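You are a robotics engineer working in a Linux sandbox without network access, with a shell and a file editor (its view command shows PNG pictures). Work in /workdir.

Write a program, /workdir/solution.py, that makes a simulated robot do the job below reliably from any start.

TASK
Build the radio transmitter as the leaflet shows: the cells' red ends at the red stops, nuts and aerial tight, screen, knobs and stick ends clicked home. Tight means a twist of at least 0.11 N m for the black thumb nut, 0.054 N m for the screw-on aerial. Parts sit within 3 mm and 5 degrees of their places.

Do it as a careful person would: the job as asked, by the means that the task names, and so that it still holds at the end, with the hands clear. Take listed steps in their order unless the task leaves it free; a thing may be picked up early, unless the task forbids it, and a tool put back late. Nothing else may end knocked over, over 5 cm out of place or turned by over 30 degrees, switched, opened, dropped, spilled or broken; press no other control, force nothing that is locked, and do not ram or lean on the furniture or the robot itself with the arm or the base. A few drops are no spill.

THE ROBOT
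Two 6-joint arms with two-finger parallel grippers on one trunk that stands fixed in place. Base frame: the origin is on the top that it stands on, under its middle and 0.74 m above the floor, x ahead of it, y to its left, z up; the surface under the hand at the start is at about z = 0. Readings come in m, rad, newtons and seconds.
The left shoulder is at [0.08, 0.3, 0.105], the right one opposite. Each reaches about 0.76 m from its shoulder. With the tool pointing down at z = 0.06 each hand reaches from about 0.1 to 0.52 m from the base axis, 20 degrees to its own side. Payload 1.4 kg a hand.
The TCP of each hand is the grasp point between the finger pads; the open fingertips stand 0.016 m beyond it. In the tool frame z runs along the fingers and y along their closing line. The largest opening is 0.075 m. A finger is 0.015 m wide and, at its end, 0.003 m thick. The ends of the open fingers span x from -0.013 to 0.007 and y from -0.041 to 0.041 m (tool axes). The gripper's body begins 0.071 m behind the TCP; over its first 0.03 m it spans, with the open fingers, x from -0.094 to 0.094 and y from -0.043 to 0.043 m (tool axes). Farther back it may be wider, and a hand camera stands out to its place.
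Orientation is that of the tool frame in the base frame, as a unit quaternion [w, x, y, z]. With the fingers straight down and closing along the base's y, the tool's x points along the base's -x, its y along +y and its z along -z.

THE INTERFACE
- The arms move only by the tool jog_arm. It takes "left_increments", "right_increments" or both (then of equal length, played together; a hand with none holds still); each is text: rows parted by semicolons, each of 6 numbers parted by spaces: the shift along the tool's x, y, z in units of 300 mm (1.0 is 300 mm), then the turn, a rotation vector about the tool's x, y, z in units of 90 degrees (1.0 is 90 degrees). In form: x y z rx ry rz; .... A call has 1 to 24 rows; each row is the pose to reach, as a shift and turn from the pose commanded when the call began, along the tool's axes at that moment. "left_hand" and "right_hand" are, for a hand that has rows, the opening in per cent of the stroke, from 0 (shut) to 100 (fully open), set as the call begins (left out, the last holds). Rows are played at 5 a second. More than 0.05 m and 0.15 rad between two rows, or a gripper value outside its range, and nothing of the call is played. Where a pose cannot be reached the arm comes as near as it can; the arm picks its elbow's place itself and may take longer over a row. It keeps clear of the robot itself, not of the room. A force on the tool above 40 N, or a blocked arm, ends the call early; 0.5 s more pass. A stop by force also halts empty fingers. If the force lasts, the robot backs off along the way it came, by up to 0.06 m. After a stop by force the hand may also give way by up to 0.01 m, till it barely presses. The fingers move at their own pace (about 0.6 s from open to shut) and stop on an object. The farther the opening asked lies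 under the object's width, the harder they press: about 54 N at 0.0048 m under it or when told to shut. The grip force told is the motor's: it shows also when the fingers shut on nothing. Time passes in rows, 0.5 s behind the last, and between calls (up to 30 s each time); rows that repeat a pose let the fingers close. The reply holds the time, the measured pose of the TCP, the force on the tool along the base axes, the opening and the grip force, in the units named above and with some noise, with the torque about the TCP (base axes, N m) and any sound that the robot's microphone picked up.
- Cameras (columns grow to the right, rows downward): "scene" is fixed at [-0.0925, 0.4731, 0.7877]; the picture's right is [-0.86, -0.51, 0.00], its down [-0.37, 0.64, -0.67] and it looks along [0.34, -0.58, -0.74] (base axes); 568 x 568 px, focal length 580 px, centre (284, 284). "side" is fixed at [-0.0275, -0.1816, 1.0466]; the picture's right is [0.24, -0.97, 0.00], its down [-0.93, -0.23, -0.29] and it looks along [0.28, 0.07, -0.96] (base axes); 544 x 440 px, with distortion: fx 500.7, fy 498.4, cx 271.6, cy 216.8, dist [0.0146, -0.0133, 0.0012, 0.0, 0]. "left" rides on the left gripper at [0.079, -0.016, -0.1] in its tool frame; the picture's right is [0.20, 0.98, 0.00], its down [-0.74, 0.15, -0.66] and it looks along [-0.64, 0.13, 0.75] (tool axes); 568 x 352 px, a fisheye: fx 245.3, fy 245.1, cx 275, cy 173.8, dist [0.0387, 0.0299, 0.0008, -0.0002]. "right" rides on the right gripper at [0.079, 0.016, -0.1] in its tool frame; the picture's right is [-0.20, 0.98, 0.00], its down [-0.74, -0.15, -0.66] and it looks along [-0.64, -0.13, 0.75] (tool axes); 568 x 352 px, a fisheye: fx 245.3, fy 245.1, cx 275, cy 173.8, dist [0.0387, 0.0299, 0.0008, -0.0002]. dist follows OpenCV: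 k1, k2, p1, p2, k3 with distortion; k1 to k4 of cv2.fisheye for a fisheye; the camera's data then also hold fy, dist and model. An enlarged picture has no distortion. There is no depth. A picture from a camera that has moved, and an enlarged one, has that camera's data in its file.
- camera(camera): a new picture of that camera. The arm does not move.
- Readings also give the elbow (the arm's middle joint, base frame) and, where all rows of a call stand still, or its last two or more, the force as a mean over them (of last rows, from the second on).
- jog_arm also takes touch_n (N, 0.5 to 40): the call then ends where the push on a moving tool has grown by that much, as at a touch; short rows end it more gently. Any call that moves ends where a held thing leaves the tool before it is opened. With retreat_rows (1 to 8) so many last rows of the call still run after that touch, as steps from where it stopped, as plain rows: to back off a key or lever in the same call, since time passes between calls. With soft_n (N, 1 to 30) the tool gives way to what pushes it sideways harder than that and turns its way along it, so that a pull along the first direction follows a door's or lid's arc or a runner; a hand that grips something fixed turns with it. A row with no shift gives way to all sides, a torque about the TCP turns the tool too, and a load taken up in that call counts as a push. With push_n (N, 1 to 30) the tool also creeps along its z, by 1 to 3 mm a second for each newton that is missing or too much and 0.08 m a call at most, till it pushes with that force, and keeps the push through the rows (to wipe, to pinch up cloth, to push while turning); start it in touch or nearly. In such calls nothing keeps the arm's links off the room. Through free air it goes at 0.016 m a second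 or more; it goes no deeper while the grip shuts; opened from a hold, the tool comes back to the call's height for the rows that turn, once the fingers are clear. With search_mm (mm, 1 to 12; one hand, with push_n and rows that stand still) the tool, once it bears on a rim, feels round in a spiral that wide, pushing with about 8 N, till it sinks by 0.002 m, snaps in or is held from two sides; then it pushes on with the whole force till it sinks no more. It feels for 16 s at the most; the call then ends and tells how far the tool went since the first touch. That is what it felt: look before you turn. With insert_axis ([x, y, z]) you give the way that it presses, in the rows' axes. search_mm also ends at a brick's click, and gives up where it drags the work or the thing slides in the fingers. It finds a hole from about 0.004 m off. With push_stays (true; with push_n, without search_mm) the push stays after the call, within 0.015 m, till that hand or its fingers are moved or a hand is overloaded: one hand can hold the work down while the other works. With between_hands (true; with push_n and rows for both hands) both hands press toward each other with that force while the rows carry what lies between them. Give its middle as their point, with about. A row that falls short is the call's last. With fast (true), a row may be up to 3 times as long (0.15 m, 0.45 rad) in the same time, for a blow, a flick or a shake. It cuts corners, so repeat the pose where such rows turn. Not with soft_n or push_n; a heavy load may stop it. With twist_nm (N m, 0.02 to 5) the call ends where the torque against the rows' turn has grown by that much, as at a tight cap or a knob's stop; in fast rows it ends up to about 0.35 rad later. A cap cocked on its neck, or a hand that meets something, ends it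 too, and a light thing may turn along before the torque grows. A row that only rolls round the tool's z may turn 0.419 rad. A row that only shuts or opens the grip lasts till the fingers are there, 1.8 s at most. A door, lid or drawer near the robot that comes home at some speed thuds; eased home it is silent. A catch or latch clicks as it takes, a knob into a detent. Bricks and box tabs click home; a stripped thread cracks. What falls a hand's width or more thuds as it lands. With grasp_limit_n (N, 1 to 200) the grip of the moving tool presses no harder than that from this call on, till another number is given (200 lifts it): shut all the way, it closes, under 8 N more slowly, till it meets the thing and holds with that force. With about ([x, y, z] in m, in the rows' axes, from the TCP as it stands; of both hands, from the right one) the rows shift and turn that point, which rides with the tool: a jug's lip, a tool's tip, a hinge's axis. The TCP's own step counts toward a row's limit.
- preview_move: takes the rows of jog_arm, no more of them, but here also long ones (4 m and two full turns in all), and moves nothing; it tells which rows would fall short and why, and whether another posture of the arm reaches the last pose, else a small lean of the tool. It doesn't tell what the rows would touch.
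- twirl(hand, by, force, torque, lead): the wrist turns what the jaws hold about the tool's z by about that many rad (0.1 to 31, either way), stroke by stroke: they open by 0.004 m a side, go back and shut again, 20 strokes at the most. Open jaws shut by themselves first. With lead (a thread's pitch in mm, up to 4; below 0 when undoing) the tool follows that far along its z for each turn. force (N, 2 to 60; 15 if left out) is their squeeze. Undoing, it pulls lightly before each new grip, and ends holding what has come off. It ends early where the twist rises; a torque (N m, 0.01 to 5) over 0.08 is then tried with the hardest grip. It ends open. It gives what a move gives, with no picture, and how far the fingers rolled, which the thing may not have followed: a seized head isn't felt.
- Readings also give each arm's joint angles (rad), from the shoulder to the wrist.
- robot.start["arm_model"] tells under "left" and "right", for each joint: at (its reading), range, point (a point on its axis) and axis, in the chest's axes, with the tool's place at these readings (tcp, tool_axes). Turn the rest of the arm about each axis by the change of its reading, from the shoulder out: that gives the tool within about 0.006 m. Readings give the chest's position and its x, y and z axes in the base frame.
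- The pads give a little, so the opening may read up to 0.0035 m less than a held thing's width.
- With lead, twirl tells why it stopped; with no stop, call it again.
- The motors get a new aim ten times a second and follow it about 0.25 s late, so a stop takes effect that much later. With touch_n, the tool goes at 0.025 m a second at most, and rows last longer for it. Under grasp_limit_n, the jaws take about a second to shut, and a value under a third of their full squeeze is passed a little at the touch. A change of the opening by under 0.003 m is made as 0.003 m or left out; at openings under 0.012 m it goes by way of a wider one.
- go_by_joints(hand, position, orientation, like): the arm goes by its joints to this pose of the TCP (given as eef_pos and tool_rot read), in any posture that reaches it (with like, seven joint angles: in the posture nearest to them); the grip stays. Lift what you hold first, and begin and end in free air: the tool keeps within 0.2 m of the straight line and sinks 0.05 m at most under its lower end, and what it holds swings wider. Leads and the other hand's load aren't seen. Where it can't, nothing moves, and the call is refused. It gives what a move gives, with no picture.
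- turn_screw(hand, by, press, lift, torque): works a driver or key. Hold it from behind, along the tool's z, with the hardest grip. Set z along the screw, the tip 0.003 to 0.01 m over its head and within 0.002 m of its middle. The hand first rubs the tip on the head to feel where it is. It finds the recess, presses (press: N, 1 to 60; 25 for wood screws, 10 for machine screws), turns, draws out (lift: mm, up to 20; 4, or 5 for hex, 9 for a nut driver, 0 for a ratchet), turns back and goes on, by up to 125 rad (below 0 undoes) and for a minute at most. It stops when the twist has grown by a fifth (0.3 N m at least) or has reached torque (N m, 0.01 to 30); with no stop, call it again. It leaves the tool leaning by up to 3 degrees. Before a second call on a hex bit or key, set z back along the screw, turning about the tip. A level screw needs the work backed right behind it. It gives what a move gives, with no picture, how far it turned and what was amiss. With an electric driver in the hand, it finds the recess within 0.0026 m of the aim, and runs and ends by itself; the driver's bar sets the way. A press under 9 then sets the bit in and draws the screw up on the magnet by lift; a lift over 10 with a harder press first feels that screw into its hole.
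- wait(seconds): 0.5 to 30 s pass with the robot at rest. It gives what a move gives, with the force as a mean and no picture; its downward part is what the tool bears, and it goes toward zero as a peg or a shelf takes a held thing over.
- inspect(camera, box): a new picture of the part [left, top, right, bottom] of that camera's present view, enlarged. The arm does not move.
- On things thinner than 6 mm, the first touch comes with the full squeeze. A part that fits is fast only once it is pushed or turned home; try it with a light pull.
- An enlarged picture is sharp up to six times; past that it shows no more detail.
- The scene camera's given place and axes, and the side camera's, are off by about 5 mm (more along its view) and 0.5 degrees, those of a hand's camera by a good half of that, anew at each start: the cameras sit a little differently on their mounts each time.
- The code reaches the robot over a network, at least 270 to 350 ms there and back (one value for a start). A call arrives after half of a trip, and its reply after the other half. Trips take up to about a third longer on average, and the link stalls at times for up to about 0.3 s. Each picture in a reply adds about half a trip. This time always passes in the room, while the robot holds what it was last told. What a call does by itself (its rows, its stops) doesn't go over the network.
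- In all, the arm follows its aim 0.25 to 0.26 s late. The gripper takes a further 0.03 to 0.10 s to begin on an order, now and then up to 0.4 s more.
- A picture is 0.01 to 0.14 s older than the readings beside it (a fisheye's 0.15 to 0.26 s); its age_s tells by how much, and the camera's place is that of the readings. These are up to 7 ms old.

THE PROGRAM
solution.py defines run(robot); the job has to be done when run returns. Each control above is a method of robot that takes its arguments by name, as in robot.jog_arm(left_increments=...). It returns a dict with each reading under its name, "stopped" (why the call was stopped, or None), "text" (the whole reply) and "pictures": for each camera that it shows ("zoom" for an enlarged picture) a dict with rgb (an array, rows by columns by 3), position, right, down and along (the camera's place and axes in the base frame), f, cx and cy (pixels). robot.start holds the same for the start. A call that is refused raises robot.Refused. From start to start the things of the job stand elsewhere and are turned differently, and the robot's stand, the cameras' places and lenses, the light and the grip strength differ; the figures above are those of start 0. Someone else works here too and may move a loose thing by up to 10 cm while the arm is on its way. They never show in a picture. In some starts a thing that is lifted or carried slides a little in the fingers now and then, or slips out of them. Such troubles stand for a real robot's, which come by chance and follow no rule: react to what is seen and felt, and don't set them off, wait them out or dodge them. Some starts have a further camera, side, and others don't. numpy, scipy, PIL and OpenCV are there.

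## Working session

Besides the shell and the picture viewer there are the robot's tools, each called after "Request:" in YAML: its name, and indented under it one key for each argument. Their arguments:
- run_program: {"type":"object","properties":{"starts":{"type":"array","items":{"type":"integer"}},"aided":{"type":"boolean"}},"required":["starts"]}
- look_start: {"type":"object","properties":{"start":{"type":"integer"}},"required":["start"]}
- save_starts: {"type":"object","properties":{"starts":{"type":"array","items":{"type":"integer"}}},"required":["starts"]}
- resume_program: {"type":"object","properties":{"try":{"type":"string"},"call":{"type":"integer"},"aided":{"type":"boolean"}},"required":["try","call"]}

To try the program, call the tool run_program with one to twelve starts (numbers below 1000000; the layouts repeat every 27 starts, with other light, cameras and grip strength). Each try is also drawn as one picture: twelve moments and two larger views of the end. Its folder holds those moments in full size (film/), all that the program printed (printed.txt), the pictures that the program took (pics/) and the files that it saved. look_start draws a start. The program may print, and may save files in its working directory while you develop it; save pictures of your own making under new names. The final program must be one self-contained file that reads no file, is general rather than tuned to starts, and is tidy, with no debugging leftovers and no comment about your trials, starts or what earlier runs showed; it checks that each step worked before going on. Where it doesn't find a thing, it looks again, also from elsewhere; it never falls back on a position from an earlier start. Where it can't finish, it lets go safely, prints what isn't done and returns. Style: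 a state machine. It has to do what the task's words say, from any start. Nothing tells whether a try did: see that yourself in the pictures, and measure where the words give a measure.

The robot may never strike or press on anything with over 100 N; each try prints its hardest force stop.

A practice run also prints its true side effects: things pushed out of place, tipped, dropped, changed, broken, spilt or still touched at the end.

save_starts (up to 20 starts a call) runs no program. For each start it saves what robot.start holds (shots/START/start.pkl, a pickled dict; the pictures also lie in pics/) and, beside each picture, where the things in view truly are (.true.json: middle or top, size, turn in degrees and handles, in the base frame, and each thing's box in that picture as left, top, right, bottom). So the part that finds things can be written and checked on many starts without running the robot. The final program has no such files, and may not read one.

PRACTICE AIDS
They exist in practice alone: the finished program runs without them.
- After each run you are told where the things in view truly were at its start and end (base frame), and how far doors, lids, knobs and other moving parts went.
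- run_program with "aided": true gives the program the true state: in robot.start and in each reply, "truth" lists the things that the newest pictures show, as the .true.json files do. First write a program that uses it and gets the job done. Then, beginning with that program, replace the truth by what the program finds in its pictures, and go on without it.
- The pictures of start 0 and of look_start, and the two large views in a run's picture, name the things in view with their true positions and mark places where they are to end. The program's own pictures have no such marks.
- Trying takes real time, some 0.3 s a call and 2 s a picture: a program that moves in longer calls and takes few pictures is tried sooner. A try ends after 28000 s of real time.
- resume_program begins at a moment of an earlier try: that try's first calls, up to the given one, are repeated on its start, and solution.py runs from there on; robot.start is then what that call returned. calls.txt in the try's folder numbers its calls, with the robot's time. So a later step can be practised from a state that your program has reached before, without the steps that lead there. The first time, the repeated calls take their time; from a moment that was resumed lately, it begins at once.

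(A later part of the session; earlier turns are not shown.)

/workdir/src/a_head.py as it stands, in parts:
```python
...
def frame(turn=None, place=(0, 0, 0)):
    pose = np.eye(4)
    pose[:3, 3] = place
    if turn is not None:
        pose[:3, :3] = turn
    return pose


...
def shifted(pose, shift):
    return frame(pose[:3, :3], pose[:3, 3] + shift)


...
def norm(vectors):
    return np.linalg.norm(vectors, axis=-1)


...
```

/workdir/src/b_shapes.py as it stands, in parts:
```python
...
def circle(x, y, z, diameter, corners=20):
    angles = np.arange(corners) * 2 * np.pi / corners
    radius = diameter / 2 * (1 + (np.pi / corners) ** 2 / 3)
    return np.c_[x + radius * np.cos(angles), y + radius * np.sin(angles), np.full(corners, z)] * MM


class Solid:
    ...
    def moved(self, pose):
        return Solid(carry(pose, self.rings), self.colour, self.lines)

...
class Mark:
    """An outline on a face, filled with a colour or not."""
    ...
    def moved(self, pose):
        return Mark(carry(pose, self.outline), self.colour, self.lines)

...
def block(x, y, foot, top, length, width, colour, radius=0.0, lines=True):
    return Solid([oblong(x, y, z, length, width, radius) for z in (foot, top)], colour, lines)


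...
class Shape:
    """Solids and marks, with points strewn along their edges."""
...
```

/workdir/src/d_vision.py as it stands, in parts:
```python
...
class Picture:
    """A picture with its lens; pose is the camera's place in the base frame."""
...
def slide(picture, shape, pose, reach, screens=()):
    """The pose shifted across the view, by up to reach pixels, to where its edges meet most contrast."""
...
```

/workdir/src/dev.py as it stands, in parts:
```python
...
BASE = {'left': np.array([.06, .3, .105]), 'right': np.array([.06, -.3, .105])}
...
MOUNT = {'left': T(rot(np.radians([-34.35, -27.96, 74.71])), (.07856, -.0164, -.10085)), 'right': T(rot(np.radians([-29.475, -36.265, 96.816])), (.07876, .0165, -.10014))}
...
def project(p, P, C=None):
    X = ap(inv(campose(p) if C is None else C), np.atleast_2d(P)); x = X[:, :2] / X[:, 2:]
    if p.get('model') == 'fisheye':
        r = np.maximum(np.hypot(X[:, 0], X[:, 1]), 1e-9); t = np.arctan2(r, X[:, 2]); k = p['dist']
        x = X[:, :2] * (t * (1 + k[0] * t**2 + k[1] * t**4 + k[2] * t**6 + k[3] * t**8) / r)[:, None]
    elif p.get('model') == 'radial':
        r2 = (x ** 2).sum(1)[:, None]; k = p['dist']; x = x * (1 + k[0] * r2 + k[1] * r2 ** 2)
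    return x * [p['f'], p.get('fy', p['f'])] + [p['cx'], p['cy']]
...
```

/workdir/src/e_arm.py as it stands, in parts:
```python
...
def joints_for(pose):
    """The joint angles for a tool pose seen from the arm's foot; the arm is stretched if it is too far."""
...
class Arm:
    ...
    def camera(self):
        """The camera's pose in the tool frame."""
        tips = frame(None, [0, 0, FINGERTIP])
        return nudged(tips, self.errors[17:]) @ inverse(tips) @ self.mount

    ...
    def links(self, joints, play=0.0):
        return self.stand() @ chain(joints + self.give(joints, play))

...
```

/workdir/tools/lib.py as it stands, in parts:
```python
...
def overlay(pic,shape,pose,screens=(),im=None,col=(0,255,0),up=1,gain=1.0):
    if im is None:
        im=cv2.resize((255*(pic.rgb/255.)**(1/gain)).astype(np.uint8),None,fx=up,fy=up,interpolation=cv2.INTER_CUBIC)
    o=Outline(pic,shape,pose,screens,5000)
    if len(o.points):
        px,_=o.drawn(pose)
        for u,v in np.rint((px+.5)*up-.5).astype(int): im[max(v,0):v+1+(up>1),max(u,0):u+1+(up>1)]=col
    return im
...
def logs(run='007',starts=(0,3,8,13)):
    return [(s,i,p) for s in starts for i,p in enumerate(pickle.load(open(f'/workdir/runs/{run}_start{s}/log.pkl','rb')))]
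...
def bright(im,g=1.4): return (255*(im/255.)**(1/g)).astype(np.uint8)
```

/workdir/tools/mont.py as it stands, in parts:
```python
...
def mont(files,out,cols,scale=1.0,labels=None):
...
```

```bash
cd /workdir; cat tools/partfit.py | head -60; cat tools/shellfit.py | head -24; cat tools/refit.py; cat tools/refit2.py
```

```text
from lib import *
def G(P): return type('g',(),P)
def case(z,l,w,c,col): return Solid([oblong(0,0,0,l,w),oblong(0,0,z-c,l,w),oblong(0,0,z,l-2*c,w-2*c)],col)
def board(P):
    g=G(P);L=[block(0,0,0,g.t,134,26,'green',g.r)]
    for s in(-1,1):
        x=s*g.px
        L+=[block(x,g.py,g.t,g.pz,g.pw,g.pw,'silver'),rod(x,g.py,'dark',(g.pz,g.sd),(g.sz,g.sd)),rod(x,g.py,'silver',(g.sz,g.d),(g.cz,g.d),(38,g.cd))]
    L+=[block(g.wx,g.wy,g.t,g.wz,g.wl,g.ww,'white')]+fence(g.kx,g.ky,g.t,g.kz,g.kl,g.kw,g.kt,'dark')
    L+=[Mark(circle(x,g.hy,g.t,g.hd)) for x in(g.h1,g.h2)]
    return L
def screen(P):
    g=G(P);L=[block(0,g.y,g.z,g.top,56,g.w,'dark')]+[block(s*g.lx,g.y,0,g.z,g.lt,g.lw,'dark') for s in(-1,1)]
    L+=[block(0,g.sy,g.sz,g.st,g.sl,g.sw,'orange'),Mark(oblong(0,g.dy,g.top,g.dl,g.dw),'pale')]
    L+=[Mark(oblong(x,g.b0+h/2,g.top,g.bw,h),'dark') for x,h in((g.x1,g.h1),(g.x2,g.h2),(g.x3,g.h3),(g.x4,g.h4))]
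    return L
def face(P):
    g=G(P);L=[block(0,0,0,g.top,170,140,'white',g.r),block(0,g.ly,g.top,g.lz,g.lx,g.lw,'silver')]
    for s in(-1,1):
        L+=[Mark(oblong(s*g.gx,g.gy,g.top,g.gs,g.gs,g.gr)),Mark(circle(s*g.tx,g.ty,g.top,g.td)),Mark(circle(s*g.sx,g.sy,g.top,g.sd)),Mark(circle(s*g.px,g.py,g.top,g.pd))]
    return L+[Mark(circle(0,g.ay,g.top,g.ad)),Mark(oblong(0,g.wy,g.top,g.wl,g.ww,g.wr))]
def gimbal(P):
    g=G(P);L=[case(g.z,42,42,.6,'dark'),block(0,0,g.z,g.pz,g.pw,g.pw,'blue',g.pr),rod(0,0,'dark',(g.pz,g.dd),(g.pz+3,g.dd*.7),(g.pz+4,8),lines=False),Mark(circle(0,0,g.pz,g.dd))]
    L+=[rod(0,0,'silver',(g.pz+3,g.cd),(g.cz,g.cd)),rod(0,0,'silver',(g.cz,g.d),(g.tz,g.d),(g.top,g.td))]
    return L+[Mark(circle(i*g.o,j*g.o,g.oz,g.od,8)) for i in(-1,1) for j in(-1,1)]
def toggle(P):
    g=G(P);return [case(g.z,16,16,.6,'green'),rod(0,0,'silver',(g.z,g.d),(g.cz,g.d)),rod(0,0,'silver',(g.cz,g.nd),(g.kz,g.nd)),rod(0,0,'dark',(g.kz,g.kd),(g.tz,g.kd),(g.top,g.td))]
def module(P):
    g=G(P);return [case(g.z,34,22,.6,'orange'),rod(0,0,'gold',(g.z,g.d),(g.cz,g.d)),rod(0,0,'gold',(g.cz,g.kd),(g.tz,g.kd),(g.top,g.td))]
def nut(P):
    g=G(P);return [rod(0,0,'dark',(0,g.d),(g.z,g.d)),rod(0,0,'dark',(g.z,g.D),(18,g.D)),Mark(circle(0,0,18,g.h))]
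def knob(P):
    g=G(P);return [rod(0,0,'yellow',(0,g.D),(g.z,g.D)),rod(0,0,'yellow',(g.z,g.d),(g.cz,g.d),(g.top,g.td))]
def stick(P):
    g=G(P);return [rod(0,0,'silver',(0,g.d),(g.z,g.d)),rod(0,0,'silver',(g.z,g.D),(g.top,g.D)),Mark(circle(0,0,0,g.h)),Mark(circle(0,0,g.top,g.th))]
def cell(P):
    g=G(P);return [rod(0,0,'lime',(-g.L/2,g.d),(g.z,g.d)),rod(0,0,'red',(g.z,g.D),(g.L/2,g.D)),Mark(circle(0,0,g.L/2,g.h)),Mark(circle(0,0,-g.L/2,g.th))]
M={'board':(board,dict(t=2,r=2,px=54,py=0,pz=10,pw=12,sd=8,sz=26,d=6,cz=36.5,cd=4,wx=43,wy=0,wz=8,wl=7,ww=22,kx=0,ky=0,kz=9,kl=32,kw=12,kt=2,hy=0,hd=5.4,h1=-40,h2=34)),
'screen':(screen,dict(y=-1,z=10,top=20,w=22,lx=26,lt=4,lw=21,sy=10.8,sz=14,st=20,sl=40,sw=2.4,dy=-2,dl=51,dw=15,b0=-7,bw=6,x1=-16,x2=-5.5,x3=5,x4=15.5,h1=5.3,h2=10.4,h3=7,h4=11.3)),
'face':(face,dict(top=22,r=14,ly=6,lz=38,lx=12,lw=18,gx=42,gy=14,gs=38,gr=2,tx=60,ty=52,td=12,sx=74.5,sy=-3,sd=6.5,px=54,py=-28,pd=12,ay=52,ad=12,wy=-28,wl=48,ww=18,wr=2)),
'gimbal':(gimbal,dict(z=30,pz=35,pw=36,pr=6,dd=26,cd=7.5,cz=41,d=4,tz=49,top=50,td=2.4,o=13.5,oz=35.4,od=3)),
'toggle':(toggle,dict(z=28,d=8,cz=38,nd=3,kz=42,kd=6,tz=51,top=52,td=3.5)),
'module':(module,dict(z=27,d=8.5,cz=37,kd=6,tz=43,top=45,td=4)),
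'nut':(nut,dict(d=13,z=8,D=21.6,h=5.5)),
'knob':(knob,dict(D=17.6,z=12,d=16.6,cz=14,top=15,td=15)),
'stick':(stick,dict(d=12,z=10.5,D=13.6,top=21,h=5,th=1.6)),
'cell':(cell,dict(L=65,d=18,z=22,D=18.2,h=7,th=13))}
FIX={'board':dict(t=2,py=0,wy=0,ky=0,hy=0,kx=0),'screen':dict(y=0,top=20,st=20,sz=12)}
def starts(n,t):
    if n=='cell': return [frame(rot_z(t['yaw']*DEG+k)@rot_y(np.pi/2),t['centre']) for k in(0,np.pi)]
    if n=='stick': return [frame(rot_z(k)@rot_y(np.pi/2),t['centre'])@frame(None,(0,0,-.0105)) for k in np.arange(24)*15*DEG]
    return [tpose(t)@frame(rot_z(k)) for k in((0,np.pi) if n in('board','screen','face') else (0,))]
def locate(n,S,A):
    out=[]
    for s,i,p in A:
        if not(isinstance(p['tag'],dict) and n in p['tag']['name'] and (n!='stick' or 'end' in p['tag']['name'])): continue
        pic=Picture(p);C=[]
        for k,m in enumerate(starts(n,p['tag'])):
            d=unit(m[:3,3]-pic.pose[:3,3])
            for dz in (-.012,0,.012):
from lib import *
def build(P):
    g=type('g',(),P);c='dark'
    L=[block(0,0,0,g.floor,170,140,c,g.rad,lines=False),Mark(oblong(0,0,0,170,140,g.rad)),Mark(oblong(0,0,g.rim,170,140,g.rad)),Mark(oblong(0,0,g.rim,170-2*g.wall,140-2*g.wall,g.rad-g.wall))]
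    L+=[block(s*(85-g.wall/2),0,0,g.rim,g.wall,124,c,lines=False) for s in(-1,1)]+[block(0,s*(70-g.wall/2),0,g.rim,154,g.wall,c,lines=False) for s in(-1,1)]
    for s in(-1,1):
        L+=fence(s*g.gx,g.gy,g.floor,g.gz,g.gs,g.gs,g.gw,c)+fence(s*g.tx,g.ty,g.floor,g.tz,g.ts,g.ts,g.tw,c)
        L+=[rod(s*g.sx,g.sy,c,(g.floor,g.sbd),(g.sbz,g.sbd)),rod(s*g.sx,g.sy,c,(g.sbz,g.sd),(g.stz,g.sd),(52,g.std))]
        for k in(-1,1):
            x=s*g.cx+k*g.ck
            L+=[block(x,g.cy,g.floor,g.cz,g.cl,2*g.cw,c)]+[block(x,g.cy+j*(g.cw+g.ct/2),g.floor,g.ch,g.cl,g.ct,c) for j in(-1,1)]
            L+=[block(s*g.cx+k*g.px,g.cy,g.floor,g.pz,g.pt,g.pw,'red' if k>0 else 'silver')]
    L+=fence(0,g.my,g.floor,g.mz,g.ml,g.mw,g.gw,c)
    for x in(g.b1,g.b2): L+=[rod(x,g.by,c,(g.floor,g.bd),(g.bz,g.bd)),rod(x,g.by,c,(g.bz,g.nd),(g.nz,g.nd),(g.nt,g.ntd))]
    return L
P=dict(floor=3,rad=13,rim=14,wall=3,gx=42,gy=14.5,gz=10,gs=49.3,gw=2.2,tx=60,ty=52.3,tz=13,ts=23.2,tw=2.2,sx=75,sy=-3.5,sbd=10,sbz=12,sd=5,stz=50,std=3,cx=35.5,ck=22,cy=-55,cz=9,cl=8,cw=9.5,ct=2,ch=20,px=34.2,pz=22,pt=2,pw=14,my=51,mz=10,ml=41.3,mw=29.3,b1=-40,b2=34,by=-28,bd=12.8,bz=12,nd=5,nz=17,nt=20,ntd=2.5)
if __name__=='__main__':
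    S=Shape(build(P),1.5);V=[];ims=[]
    t0=time.time()
    for s in (1,6,7,10):
        for i,p in enumerate(pickle.load(open(f'/workdir/runs/006_start{s}/log.pkl','rb'))):
            if p['tag']=='fingers': continue
            pic=Picture(p);M=tpose(p['tag']);best=None
            for yaw in (-4,0,4):
from partfit import *
sys.path.insert(0,'/workdir/src'); import dev, shellfit
O=pickle.load(open('/workdir/view/obs2.pkl','rb'));A={(s,i):p for s,i,p in logs()}
store=pickle.load(open('/workdir/view/P.pkl','rb'));SC=np.array([1e3,1e3,1e3,57.3,57.3,57.3])
def rd(r,h): qq=r[h+'_tool_rot'];return frame(Rotation.from_quat(qq[1:]+qq[:1]).as_matrix(),r[h+'_eef_pos'])
Arm.SPREAD[17:20]=.0025
for s in (0,3,8,13):
    arms={h:Arm(dev.BASE[h],dev.MOUNT[h]) for h in dev.BASE};cal=Calibration(list(arms.values()));ids={};prev={}
    Q=sorted([o for o in O if o['s']==s],key=lambda o:o['i'])
    for o in Q:
        h=o['cam'];o['q']=q=joints_for(shifted(rd(o['reading'],h),-dev.BASE[h]));o['play']=-PLAY*np.tanh((q[0]-prev.get(h,q[0]))/.02);prev[h]=q[0]
        if o['score']<.66 or o['n'] not in('back','face','board','gimbal','toggle','module'): continue
        key=(o['n'],str(o['tag']['centre']))
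        if key not in ids: ids[key]=cal.new_spot(o['truth'])
        big=o['n'] in('back','face','board');ray=unit(o['pose'][:3,3]-o['campose'][:3,3])
        cov=np.linalg.inv(o['W']+1e-3*np.eye(6))*.5+np.diag(np.array([.2,.2,.2,*[.06 if big else .5]*3])/SC)**2;cov[:3,:3]+=np.outer(ray,ray)*(.0002 if big else .001)**2
        B=both_axes(o['campose']);cal.add(arms[h],q,o['play'],ids[key],inverse(o['campose'])@o['pose'],B.T@cov@B)
    t0=time.time();cal.solve(25);print(s,(time.time()-t0)/25,[np.median(np.abs([m[3]*SC for m in cal.misses(a)]),0).round(2) for a in arms.values()])
    for o in Q:
        a=arms[o['cam']];o['true']=a.links(o['q'],o['play'])[6,0]@a.camera()
    print(np.array([np.array(cal.spots[j][:2])*1e3-np.array(eval(k[1])[:2])*1e3 for k,j in ids.items()]).round(1).tolist())
pickle.dump(O,open('/workdir/view/obs3.pkl','wb'))
from partfit import *
import shellfit
O=pickle.load(open('/workdir/view/obs3.pkl','rb'));A={(s,i):p for s,i,p in logs()}
store=pickle.load(open('/workdir/view/P.pkl','rb'))
M['screen']=(lambda P:[Solid([oblong(0,0,P['z'],P['L'],P['w']),oblong(0,0,P['top']-.8,P['L'],P['w']),oblong(0,0,P['top'],P['L']-1.6,P['w']-1.6)],'dark')]+screen(P)[1:],0)
store['screen'].setdefault('L',56)
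FIX['screen']=dict(y=0,sz=12,top=20,st=20)
for n in sys.argv[1:]:
    V=[];zs=[]
    for o in O:
        if o['n']!=n or o['score']<.55: continue
        pic=Picture(A[o['s'],o['i']]);pic.pose=o['true'];pose=o['true']@inverse(o['campose'])@o['pose'];eye=pic.pose[:3,3]
        z0={'cell':.009,'stick':.006}.get(n,0)
        if n=='cell' and o['tag']['centre'][2]>.0095: continue
        zs.append((pose[2,3]-z0)*1e3);p=eye+(pose[:3,3]-eye)*(eye[2]-z0)/(eye[2]-pose[2,3])
        if n in('cell','stick'): p0=frame(pose[:3,:3],p);sp=(.003,.003,.0004 if n=='cell' else .0006,.05,.05,.05)
        else: p0=frame(rot_z(heading(pose[:3,0])),p);sp=(.003,.003,.0003,.002,.002,.03)
        V.append([pic,p0,(),(sp,p0)])
    print(n,'z',np.median(zs).round(2),np.std(zs).round(2))
    P=store[n];P=geomfit(M[n][0],P,V,[k for k in P if k not in FIX.get(n,{})],iters=8,pitch=.7,reach=(4,3,3,2));store[n]=P
pickle.dump(store,open('/workdir/view/P2.pkl','wb'))
```

View /workdir/start0/pics/000_scene.png

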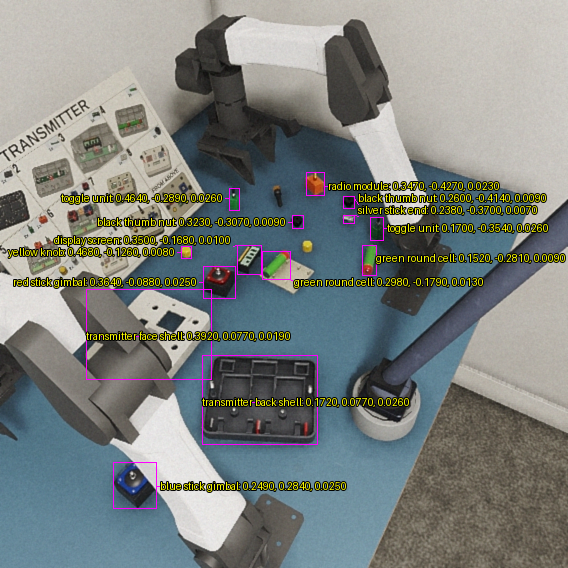

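```bash
cd /workdir; export OMP_NUM_THREADS=1 OPENBLAS_NUM_THREADS=1; ls shots/0 shots/0/pics; python -c "
import json,glob
t=json.load(open('shots/0/pics/'+[f for f in __import__('os').listdir('shots/0/pics') if f.endswith('true.json')][0]))
print(str(t)[:900])
"
cat > tools/layouts.py <<'E'
import json,glob,numpy as np
def truth(s):
    out=[]
    for f in sorted(glob.glob(f'/workdir/shots/{s}/pics/*.true.json')):
        t=json.load(open(f)); t=t['things'] if isinstance(t,dict) else t
        for x in t:
            if not any(y['name']==x['name'] and np.allclose(y['centre'],x['centre'],atol=.002) for y in out): out.append(x)
    return out
if __name__=='__main__':
  for s in range(27):
    T=truth(s);L=np.array([.06,.3]);R=np.array([.06,-.3]);o=''
    for t in sorted(T,key=lambda t:t['name']):
        c=np.array(t['centre'][:2]);dl,dr=np.linalg.norm(c-L),np.linalg.norm(c-R)
        n=t['name']
        if 'back' in n: h=f"shell({c[0]:.2f},{c[1]:.2f},{t['yaw']:.0f}) L{dl:.2f} R{dr:.2f}"
        elif min(dl,dr)>.45 or min(dl,dr)<.14: o+=f" {n.split()[-1]}:{'L' if dl<dr else 'R'}{min(dl,dr):.2f}"
    print(s,len(T),h,o)
E
python tools/layouts.py
```

```text
shots/0:
pics
start.pkl

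shots/0/pics:
000_left.json
000_left.png
000_left.true.json
000_right.json
000_right.png
000_right.true.json
000_scene.json
000_scene.png
000_scene.true.json
000_side.json
000_side.png
000_side.true.json
{'time_s': 0.0, 'things': [{'name': 'transmitter back shell', 'centre': [0.172, 0.077, 0.026], 'size': [0.17, 0.14, 0.052], 'yaw': -153.0, 'tilt': 0, 'foot_top_z': [0.0, 0.052], 'box': [136, 199, 214, 288]}, {'name': 'transmitter face shell', 'centre': [0.392, 0.077, 0.019], 'size': [0.17, 0.14, 0.038], 'yaw': 92.0, 'tilt': 0, 'foot_top_z': [0.0, 0.038], 'box': [159, 115, 246, 188]}, {'name': 'main board', 'centre': [0.469, 0.205, 0.019], 'size': [0.134, 0.026, 0.038], 'yaw': 176.0, 'tilt': 0, 'foot_top_z': [0.0, 0.038], 'box': [145, 82, 176, 137]}, {'name': 'radio module', 'centre': [0.347, -0.427, 0.023], 'size': [0.034, 0.022, 0.045], 'yaw': 154.0, 'tilt': 0, 'foot_top_z': [0.0, 0.045], 'box': [419, 213, 432, 232]}, {'name': 'red stick gimbal', 'centre': [0.364, -0.088, 0.025], 'size': [0.042, 0.042, 0.05], 'yaw': 10.0, 'tilt': 0, 'foot_top_z': [0.0, 0.05], 'box': [261, 166, 281, 190]
0 16 shell(0.17,0.08,-153) L0.25 R0.39  cell:R0.09 unit:R0.12
1 16 shell(0.29,0.05,-90) L0.34 R0.42  gimbal:L0.47 end:R0.09 unit:R0.47 knob:R0.47
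2 16 shell(0.24,-0.08,14) L0.42 R0.28  module:R0.54 gimbal:L0.13
3 16 shell(0.19,0.08,-106) L0.25 R0.41  gimbal:L0.13
4 16 shell(0.17,0.12,156) L0.21 R0.43  unit:R0.50 knob:R0.46
5 16 shell(0.29,0.15,-90) L0.27 R0.51  gimbal:L0.46 end:R0.08 knob:R0.50
6 16 shell(0.29,-0.05,-90) L0.42 R0.34  cell:R0.12 gimbal:R0.45
7 16 shell(0.26,0.05,5) L0.32 R0.40  board:L0.10 module:R0.49 end:R0.11 unit:L0.47 knob:R0.47
8 16 shell(0.23,0.15,44) L0.23 R0.49  knob:R0.46
9 16 shell(0.38,0.09,-16) L0.38 R0.51  board:L0.50
10 16 shell(0.29,0.05,-90) L0.34 R0.42  module:R0.51 knob:R0.48
11 16 shell(0.29,-0.05,-90) L0.42 R0.34  gimbal:L0.14 knob:R0.47
12 16 shell(0.18,0.08,-6) L0.25 R0.39  knob:R0.48
13 16 shell(0.20,-0.16,-160) L0.48 R0.20  gimbal:L0.47 unit:R0.46
14 16 shell(0.17,0.13,-14) L0.20 R0.45  nut:R0.49 nut:R0.45
15 16 shell(0.19,0.13,24) L0.21 R0.45  knob:L0.48
16 16 shell(0.29,0.10,-90) L0.30 R0.46  module:R0.51 end:R0.13 end:R0.08
17 16 shell(0.34,-0.24,-164) L0.61 R0.29  cell:R0.08 cell:R0.13 module:R0.46 end:R0.48 shell:R0.45
18 16 shell(0.18,-0.03,132) L0.35 R0.30  gimbal:L0.12 cell:R0.13 knob:R0.48
19 16 shell(0.34,0.18,-175) L0.30 R0.55  end:R0.09 knob:L0.50
20 16 shell(0.37,-0.13,-24) L0.53 R0.35  cell:R0.10 unit:R0.51
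21 16 shell(0.29,0.15,-90) L0.27 R0.51  module:R0.54 gimbal:L0.14 unit:R0.10 knob:R0.45
22 16 shell(0.31,0.16,20) L0.29 R0.52  end:R0.11 unit:R0.49
23 16 shell(0.29,-0.15,-90) L0.50 R0.28  cell:R0.08 cell:R0.13 unit:R0.47
24 16 shell(0.23,0.13,164) L0.24 R0.46  nut:R0.48 gimbal:L0.12 shell:L0.47
25 16 shell(0.26,-0.14,107) L0.48 R0.26  cell:R0.13
26 16 shell(0.21,0.13,93) L0.23 R0.45  end:R0.10 knob:R0.48
```

```bash
cd /workdir; export OMP_NUM_THREADS=1 OPENBLAS_NUM_THREADS=1; cat tools/mont.py; cat > /tmp/g.py <<'E'
import sys; sys.path.insert(0,'/workdir/tools')
from lib import *
G=[(s,i,p) for s,i,p in logs() if p['tag']=='gripper']
print([(s,i,p['cam'],p['reading']['left_opening'],p['reading']['right_opening']) for s,i,p in G])
mont([bright(p['rgb']) for s,i,p in G if p['rgb'].shape[0]>100][1::3][:6],'/workdir/view/a.png',3)
E
python /tmp/g.py
```

```text
import sys
from PIL import Image, ImageDraw
def mont(files,out,cols,scale=1.0,labels=None):
    ims=[Image.open(f).convert('RGB') if isinstance(f,str) else Image.fromarray(f) for f in files]
    ims=[i.resize((int(i.width*scale),int(i.height*scale)),Image.LANCZOS) for i in ims]
    w=max(i.width for i in ims);h=max(i.height for i in ims)
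    rows=(len(ims)+cols-1)//cols
    M=Image.new('RGB',(w*cols,h*rows))
    for k,i in enumerate(ims):
        M.paste(i,((k%cols)*w,(k//cols)*h))
        if labels: ImageDraw.Draw(M).text(((k%cols)*w+3,(k//cols)*h+3),str(labels[k]),fill=(255,0,0))
    M.save(out)
if __name__=='__main__':
    mont(sys.argv[4:],sys.argv[1],int(sys.argv[2]),float(sys.argv[3]),[f[-28:] for f in sys.argv[4:]])
[(0, 28, 'right', 0.0228, 0.075), (0, 29, 'right', 0.075, 0.075), (0, 30, 'right', 0.075, 0.075), (0, 31, 'right', 0.023, 0.075), (0, 32, 'right', 0.075, 0.075), (0, 33, 'right', 0.075, 0.075), (0, 34, 'right', 0.0223, 0.075), (0, 35, 'right', 0.075, 0.075), (0, 36, 'right', 0.075, 0.075), (0, 37, 'right', 0.023, 0.075), (0, 38, 'right', 0.075, 0.075), (0, 39, 'right', 0.075, 0.075), (0, 40, 'left', 0.075, 0.0223), (0, 41, 'left', 0.075, 0.0745), (0, 42, 'left', 0.075, 0.0745), (0, 43, 'left', 0.075, 0.023), (0, 44, 'left', 0.075, 0.075), (0, 45, 'left', 0.075, 0.075), (0, 46, 'left', 0.075, 0.0228), (0, 47, 'left', 0.075, 0.075), (0, 48, 'left', 0.075, 0.075), (0, 49, 'left', 0.075, 0.0223), (0, 50, 'left', 0.075, 0.0745), (0, 51, 'left', 0.075, 0.0745)]
```

View /workdir/view/a.png

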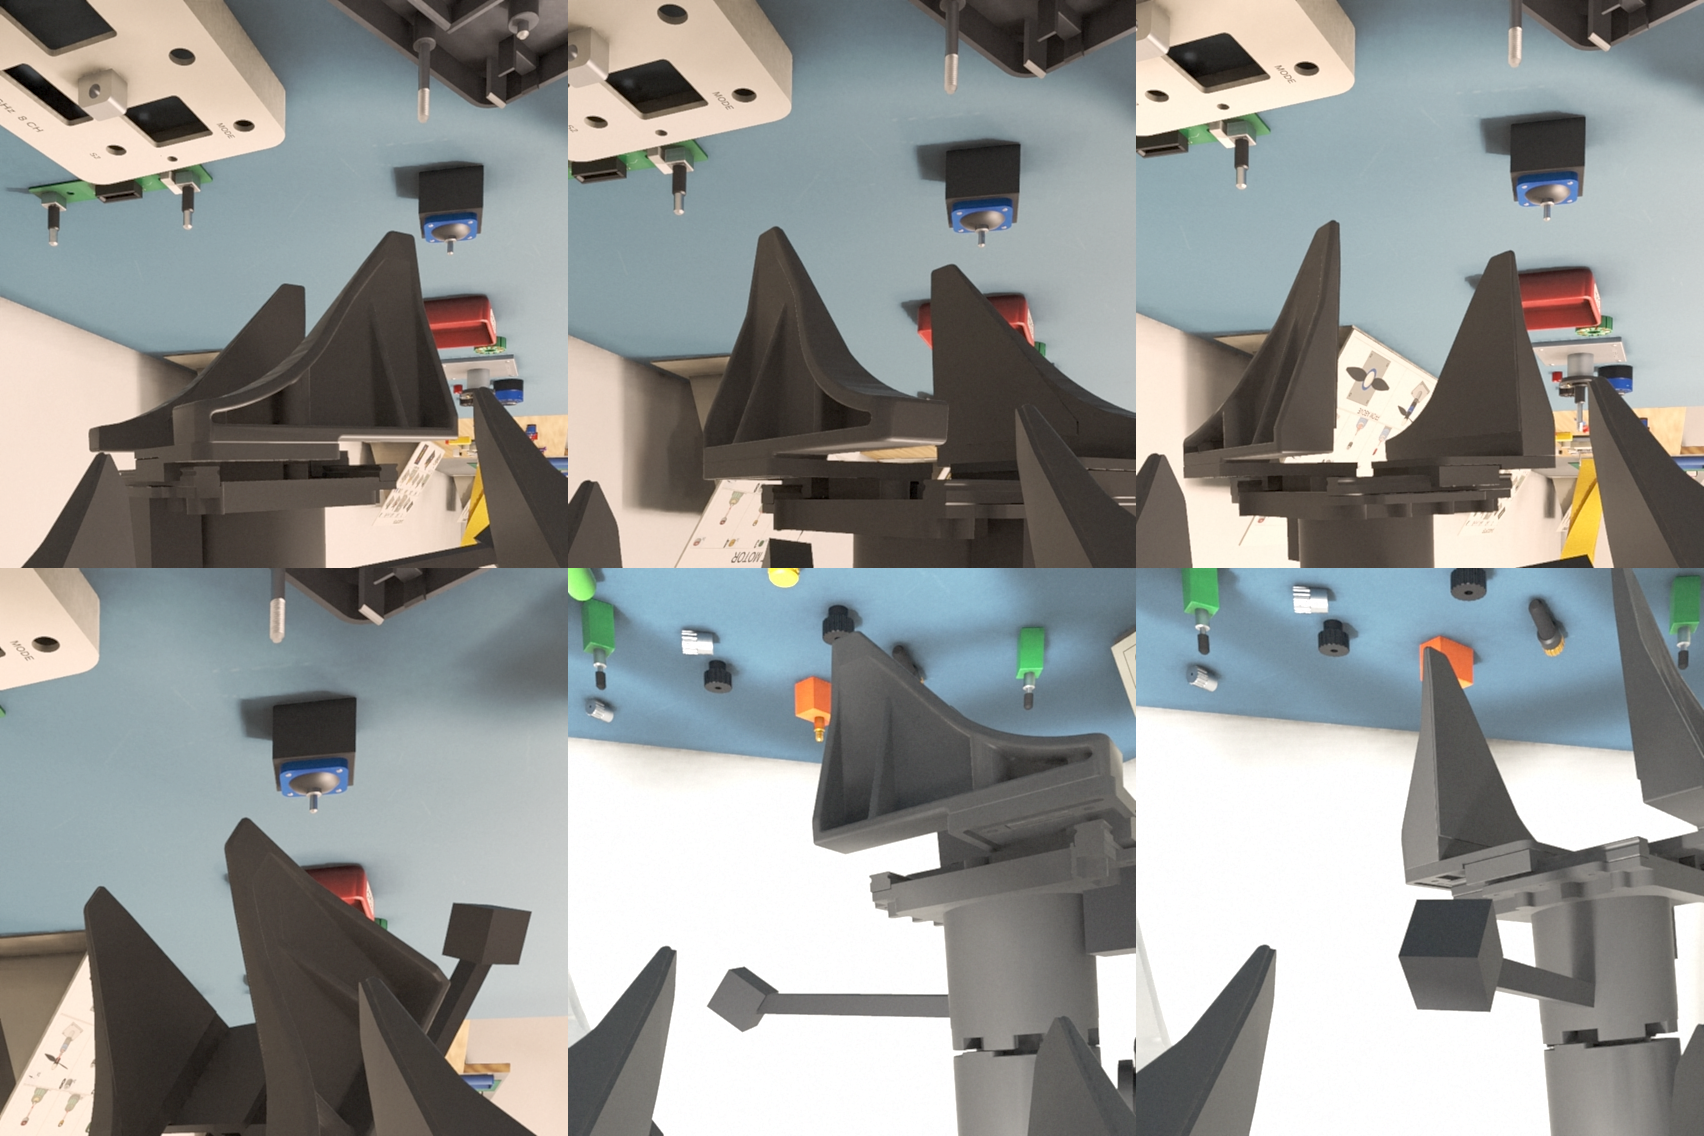

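```bash
cd /workdir; export OMP_NUM_THREADS=1 OPENBLAS_NUM_THREADS=1; cat > /tmp/g.py <<'E'
import sys; sys.path.insert(0,'/workdir/tools'); sys.path.insert(0,'/workdir/src')
from lib import *
import dev
A={(s,i):p for s,i,p in logs(starts=(0,))}
def rd(r,h): qq=r[h+'_tool_rot'];return frame(Rotation.from_quat(qq[1:]+qq[:1]).as_matrix(),r[h+'_eef_pos'])
class Line(Mark):
    def edges(self): return Mark.edges(self)[:-1]
def model(op,h):
    L=[block(-90,0,-100,-99,1,1,'dark',lines=False)]
    prof=[(5.85,16),(-5.74,16),(-29.7,-15),(-41,-28),(-53,-37),(-70,-43),(-94,-46),(-94,-59),(9,-59),(7.73,-40),(6.8,-12.1)]
    th=lambda z:np.interp(-z,[-16,12.1,40,59],[2.82,7.07,17.64,27])
    for s in(-1,1):
        L.append(Mark(np.array([[x,s*op/2,z] for x,z in prof])*MM))
        L.append(Mark(np.array([[x,s*(op/2+th(z)),z] for x,z in prof])*MM))
    L.append(block(-44,0,-82,-68,76,90,'dark'));L.append(rod(-44,0,'dark',(-170,58),(-82,58)))
    L.append(block(0,0,-25,0,25,25,'dark').moved(dev.MOUNT[h]))
    return Shape(L,.8)
ims=[]
for i in (29,32,35,41,44,47):
    p=A[0,i];pic=Picture(p);o=p['cam'];h='left' if o=='right' else 'right';r=p['reading']
    def tp(h):
        a=Arm(dev.BASE[h],dev.MOUNT[h]);return a.links(joints_for(shifted(rd(r,h),-dev.BASE[h])))[6,0]
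    pic.pose=tp(o)@dev.MOUNT[o];S=model(75,h);m,sc=slide(pic,S,tp(h),60)
    f=Fit(pic,S,m,(.015,.015,.015,.08,.08,.08),reaches=(14,10,8,5,3));print(i,sc,f.score)
    ims.append(overlay(pic,S,f.pose,gain=1.7))
mont(ims,'/workdir/view/a.png',3)
E
python /tmp/g.py
```

```text
29 0.23852366129557293 0.25086777537768473
32 0.21431793212890626 0.1980138481986891
35 0.20531798044840494 0.1923244970490321
41 0.3298608144124349 0.24703057788672347
44 0.31458841959635414 0.22417694900551022
47 0.2834430185953776 0.1977608442991477
```

View /workdir/view/a.png

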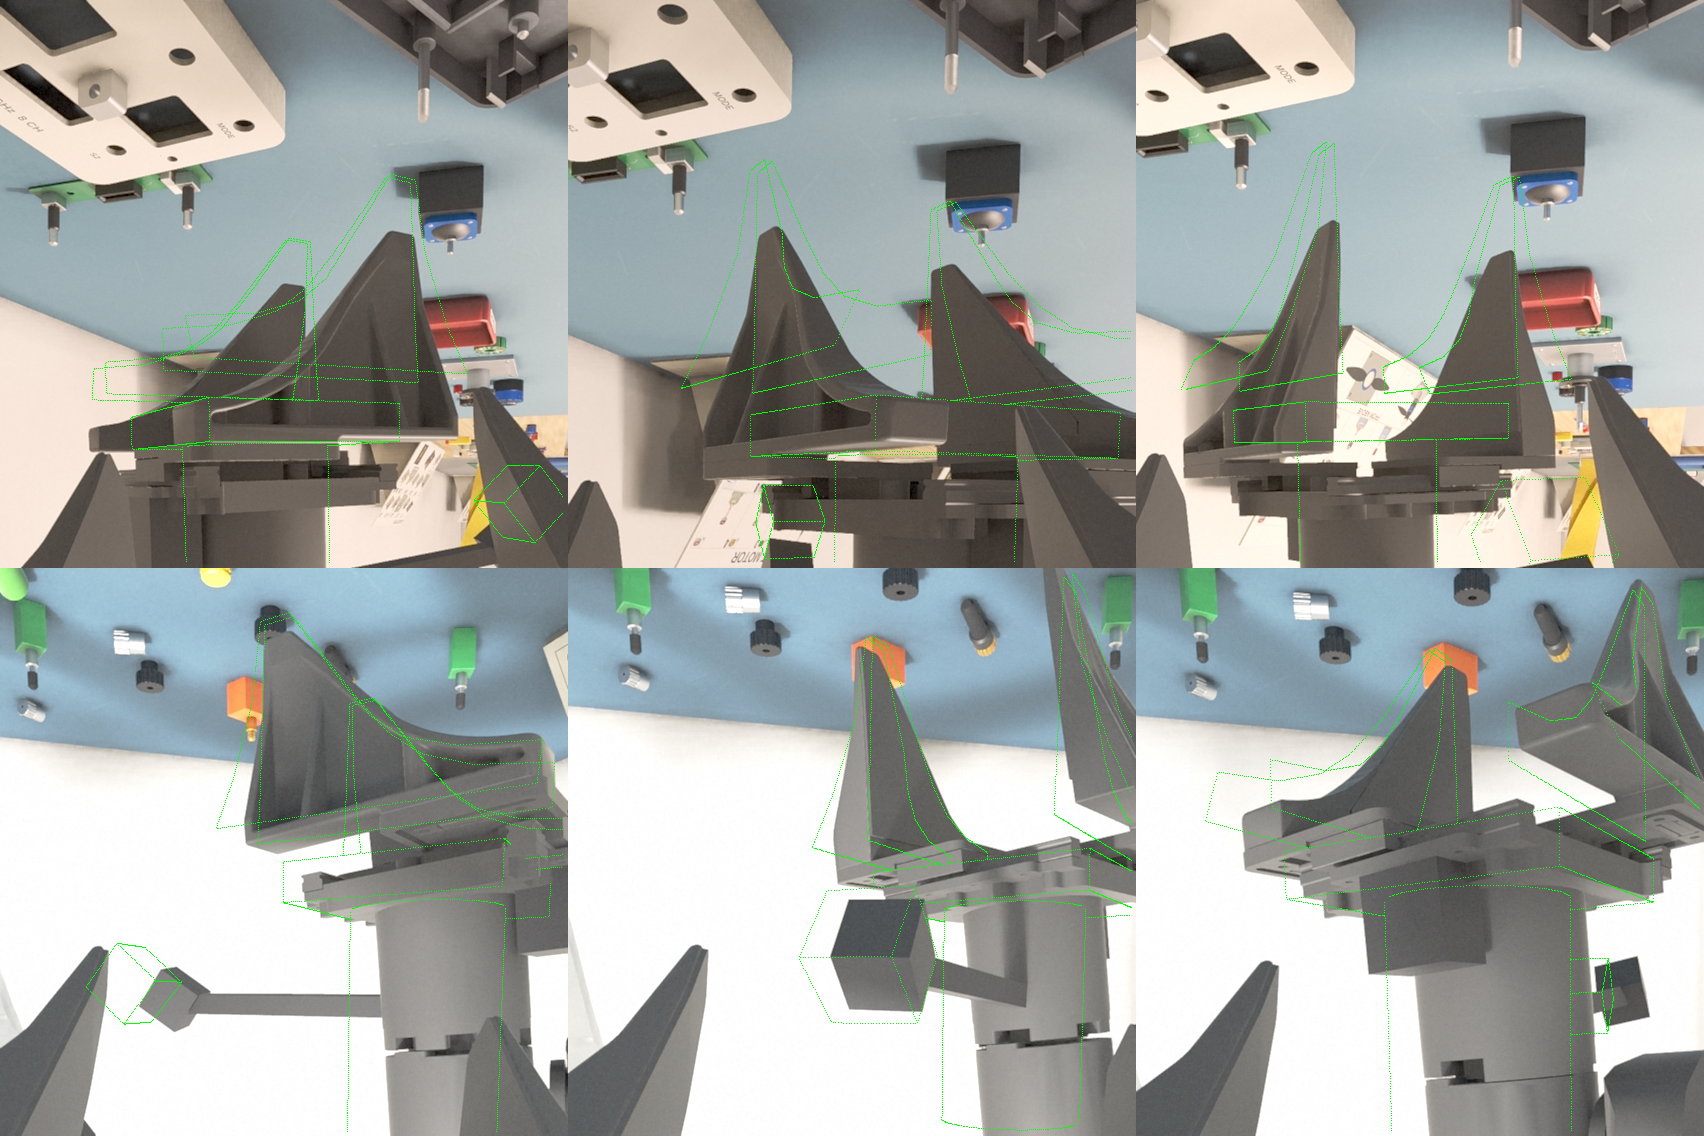

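```bash
cd /workdir; export OMP_NUM_THREADS=1 OPENBLAS_NUM_THREADS=1; sed -e 's/for s in (0,3,8,13):/for s in (0,):/' -e '$d' tools/refit.py > /tmp/cal0.py; cat >> /tmp/cal0.py <<'E'
def model(op,h):
    L=[block(-90,0,-100,-99,1,1,'dark',lines=False)]
    prof=[(5.85,16),(-5.74,16),(-29.7,-15),(-41,-29),(-53,-38),(-70,-44),(-94,-47),(-94,-59),(9,-59),(7.73,-40),(6.8,-12.1)]
    th=lambda z:np.interp(-z,[-16,12.1,40,59],[2.82,7.07,17.64,27])
    for s in(-1,1):
        L.append(Mark(np.array([[x,s*op/2,z] for x,z in prof])*MM))
        L.append(Mark(np.array([[x,s*(op/2+th(z)),z] for x,z in prof])*MM))
    L.append(block(-44,0,-82,-68,76,90,'dark'));L.append(rod(-44,0,'dark',(-170,58),(-82,58)))
    L.append(block(0,0,-20,0,20,20,'dark').moved(dev.MOUNT[h]))
    return Shape(L,.8)
ims=[]
for i in (29,35,41,47):
    p=A[0,i];pic=Picture(p);o=p['cam'];h='left' if o=='right' else 'right';r=p['reading']
    tp=lambda h:arms[h].links(joints_for(shifted(rd(r,h),-dev.BASE[h])))[6,0]
    pic.pose=tp(o)@arms[o].camera();S=model(75,h)
    ims.append(overlay(pic,S,tp(h),gain=1.7))
mont(ims,'/workdir/view/a.png',2)
E
cp /tmp/cal0.py tools/cal0.py; cd tools; python cal0.py
```

```text
0 0.0032057571411132813 [array([0.2 , 0.17, 0.23, 0.17, 0.05, 0.08]), array([0.11, 0.34, 0.39, 0.24, 0.13, 0.03])]
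[[-4.5, -2.6], [-8.9, -8.1], [-5.4, -6.5], [-5.3, -6.6], [-6.4, -9.1], [-5.3, -6.0], [-4.3, -6.8], [-2.6, -4.0]]
```

View /workdir/view/a.png

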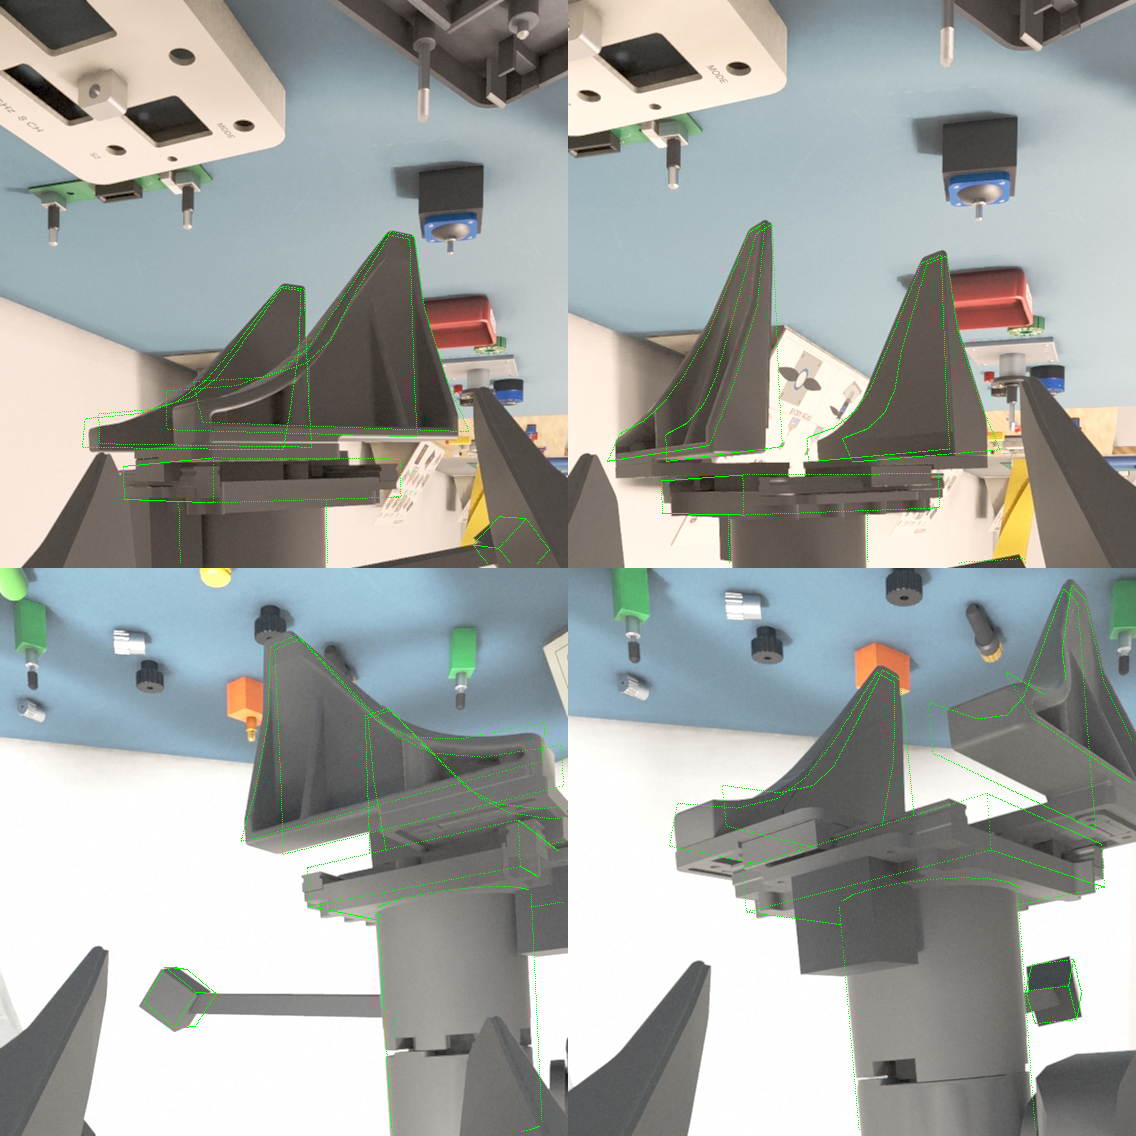

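```bash
cd /workdir; export OMP_NUM_THREADS=1 OPENBLAS_NUM_THREADS=1; cat > /tmp/g.py <<'E'
import sys; sys.path.insert(0,'/workdir/tools')
from lib import *
from layouts import truth
ims=[]
for s in range(27):
    S=pickle.load(open(f'/workdir/shots/{s}/start.pkl','rb'));P=S['pictures'];T=truth(s)
    print(s,np.round(P['scene']['position'],2),np.round(P['side']['position'],2) if 'side' in P else '-','xmax %.2f xmin %.2f ymin %.2f ymax %.2f'%(max(t['centre'][0] for t in T),min(t['centre'][0] for t in T),min(t['centre'][1] for t in T),max(t['centre'][1] for t in T)))
    if 'side' in P and len(ims)<6 and s%2==0:
        pic=Picture(P['side']);im=P['side']['rgb'].copy();c=np.array(P['scene']['position'])
        for u,v in pic.project(np.linspace([0,0,.05],c,40)): cv2.circle(im,(int(u),int(v)),2,(255,0,0),-1)
        for u,v in pic.project(np.vstack([circle(0,0,0,110,30),circle(0,0,50,110,30)])): cv2.circle(im,(int(u),int(v)),1,(0,255,0),-1)
        ims.append(im)
mont(ims,'/workdir/view/a.png',3)
E
python /tmp/g.py
```

```text
0 [-0.09  0.47  0.79] [-0.03 -0.18  1.05] xmax 0.47 xmin 0.15 ymin -0.53 ymax 0.28
1 [-0.19 -0.03  1.36] [ 0.51 -0.1   1.03] xmax 0.49 xmin 0.12 ymin -0.33 ymax 0.30
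2 [-0.04  0.47  0.88] [-0.19 -0.03  1.38] xmax 0.60 xmin 0.07 ymin -0.48 ymax 0.33
3 [0.54 0.62 0.92] [0.04 0.05 1.15] xmax 0.46 xmin 0.12 ymin -0.40 ymax 0.49
4 [-0.21 -0.38  0.96] [-0.07  0.02  1.49] xmax 0.48 xmin 0.16 ymin -0.42 ymax 0.45
5 [-0.11 -0.32  0.95] [0.58 0.18 1.43] xmax 0.47 xmin 0.10 ymin -0.23 ymax 0.59
6 [-0.    0.45  0.93] [ 0.34 -0.36  1.46] xmax 0.47 xmin 0.10 ymin -0.47 ymax 0.35
7 [ 0.05 -0.    1.09] [-0.27  0.6   0.78] xmax 0.55 xmin 0.14 ymin -0.27 ymax 0.44
8 [-0.4   1.34  1.14] [0.39 0.09 1.46] xmax 0.45 xmin 0.16 ymin -0.31 ymax 0.51
9 [0.23 0.91 0.65] [0.1  0.23 1.09] xmax 0.54 xmin 0.11 ymin -0.27 ymax 0.45
10 [0.1  0.07 1.09] [0.56 0.45 0.92] xmax 0.54 xmin 0.11 ymin -0.33 ymax 0.32
11 [-0.31  0.55  1.21] [0.56 0.2  1.05] xmax 0.46 xmin 0.04 ymin -0.45 ymax 0.39
12 [-0.    0.09  1.06] [0.59 0.52 0.84] xmax 0.47 xmin 0.09 ymin -0.30 ymax 0.34
13 [-0.19 -0.64  0.93] [-0.42  0.5   0.48] xmax 0.50 xmin 0.08 ymin -0.64 ymax 0.12
14 [0.32 0.99 0.67] [-0.13 -0.01  1.08] xmax 0.48 xmin 0.17 ymin -0.33 ymax 0.58
15 [ 0.59 -0.32  0.92] [-0.44  1.01  1.5 ] xmax 0.47 xmin 0.15 ymin -0.29 ymax 0.58
16 [-0.2  -0.35  0.92] [-0.08  0.12  1.47] xmax 0.48 xmin 0.14 ymin -0.33 ymax 0.58
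17 [-0.18 -0.7   0.99] [ 0.06 -0.17  1.18] xmax 0.48 xmin 0.10 ymin -0.75 ymax 0.17
18 [-0.36  0.58  1.19] [0.15 0.13 1.13] xmax 0.48 xmin 0.11 ymin -0.45 ymax 0.34
19 [0.12 0.91 0.72] [-0.14  0.28  1.4 ] xmax 0.46 xmin 0.11 ymin -0.29 ymax 0.59
20 [-0.09  0.3   0.93] [ 0.46 -0.14  1.09] xmax 0.56 xmin 0.15 ymin -0.55 ymax 0.23
21 [ 0.05 -0.2   1.04] [-0.06  0.96  0.47] xmax 0.57 xmin 0.04 ymin -0.26 ymax 0.49
22 [-0.21 -0.29  0.94] [-0.01  0.29  1.1 ] xmax 0.53 xmin 0.02 ymin -0.19 ymax 0.52
23 [0.09 0.46 0.91] [ 0.04 -0.15  1.13] xmax 0.46 xmin 0.10 ymin -0.57 ymax 0.18
24 [0.37 1.02 0.66] [0.07 0.17 1.13] xmax 0.47 xmin 0.07 ymin -0.26 ymax 0.59
25 [-0.25  0.3   0.91] [ 0.56 -0.51  1.4 ] xmax 0.47 xmin 0.12 ymin -0.62 ymax 0.23
26 [-0.17  0.63  0.85] [-0.25  0.03  1.38] xmax 0.48 xmin 0.11 ymin -0.26 ymax 0.45
```

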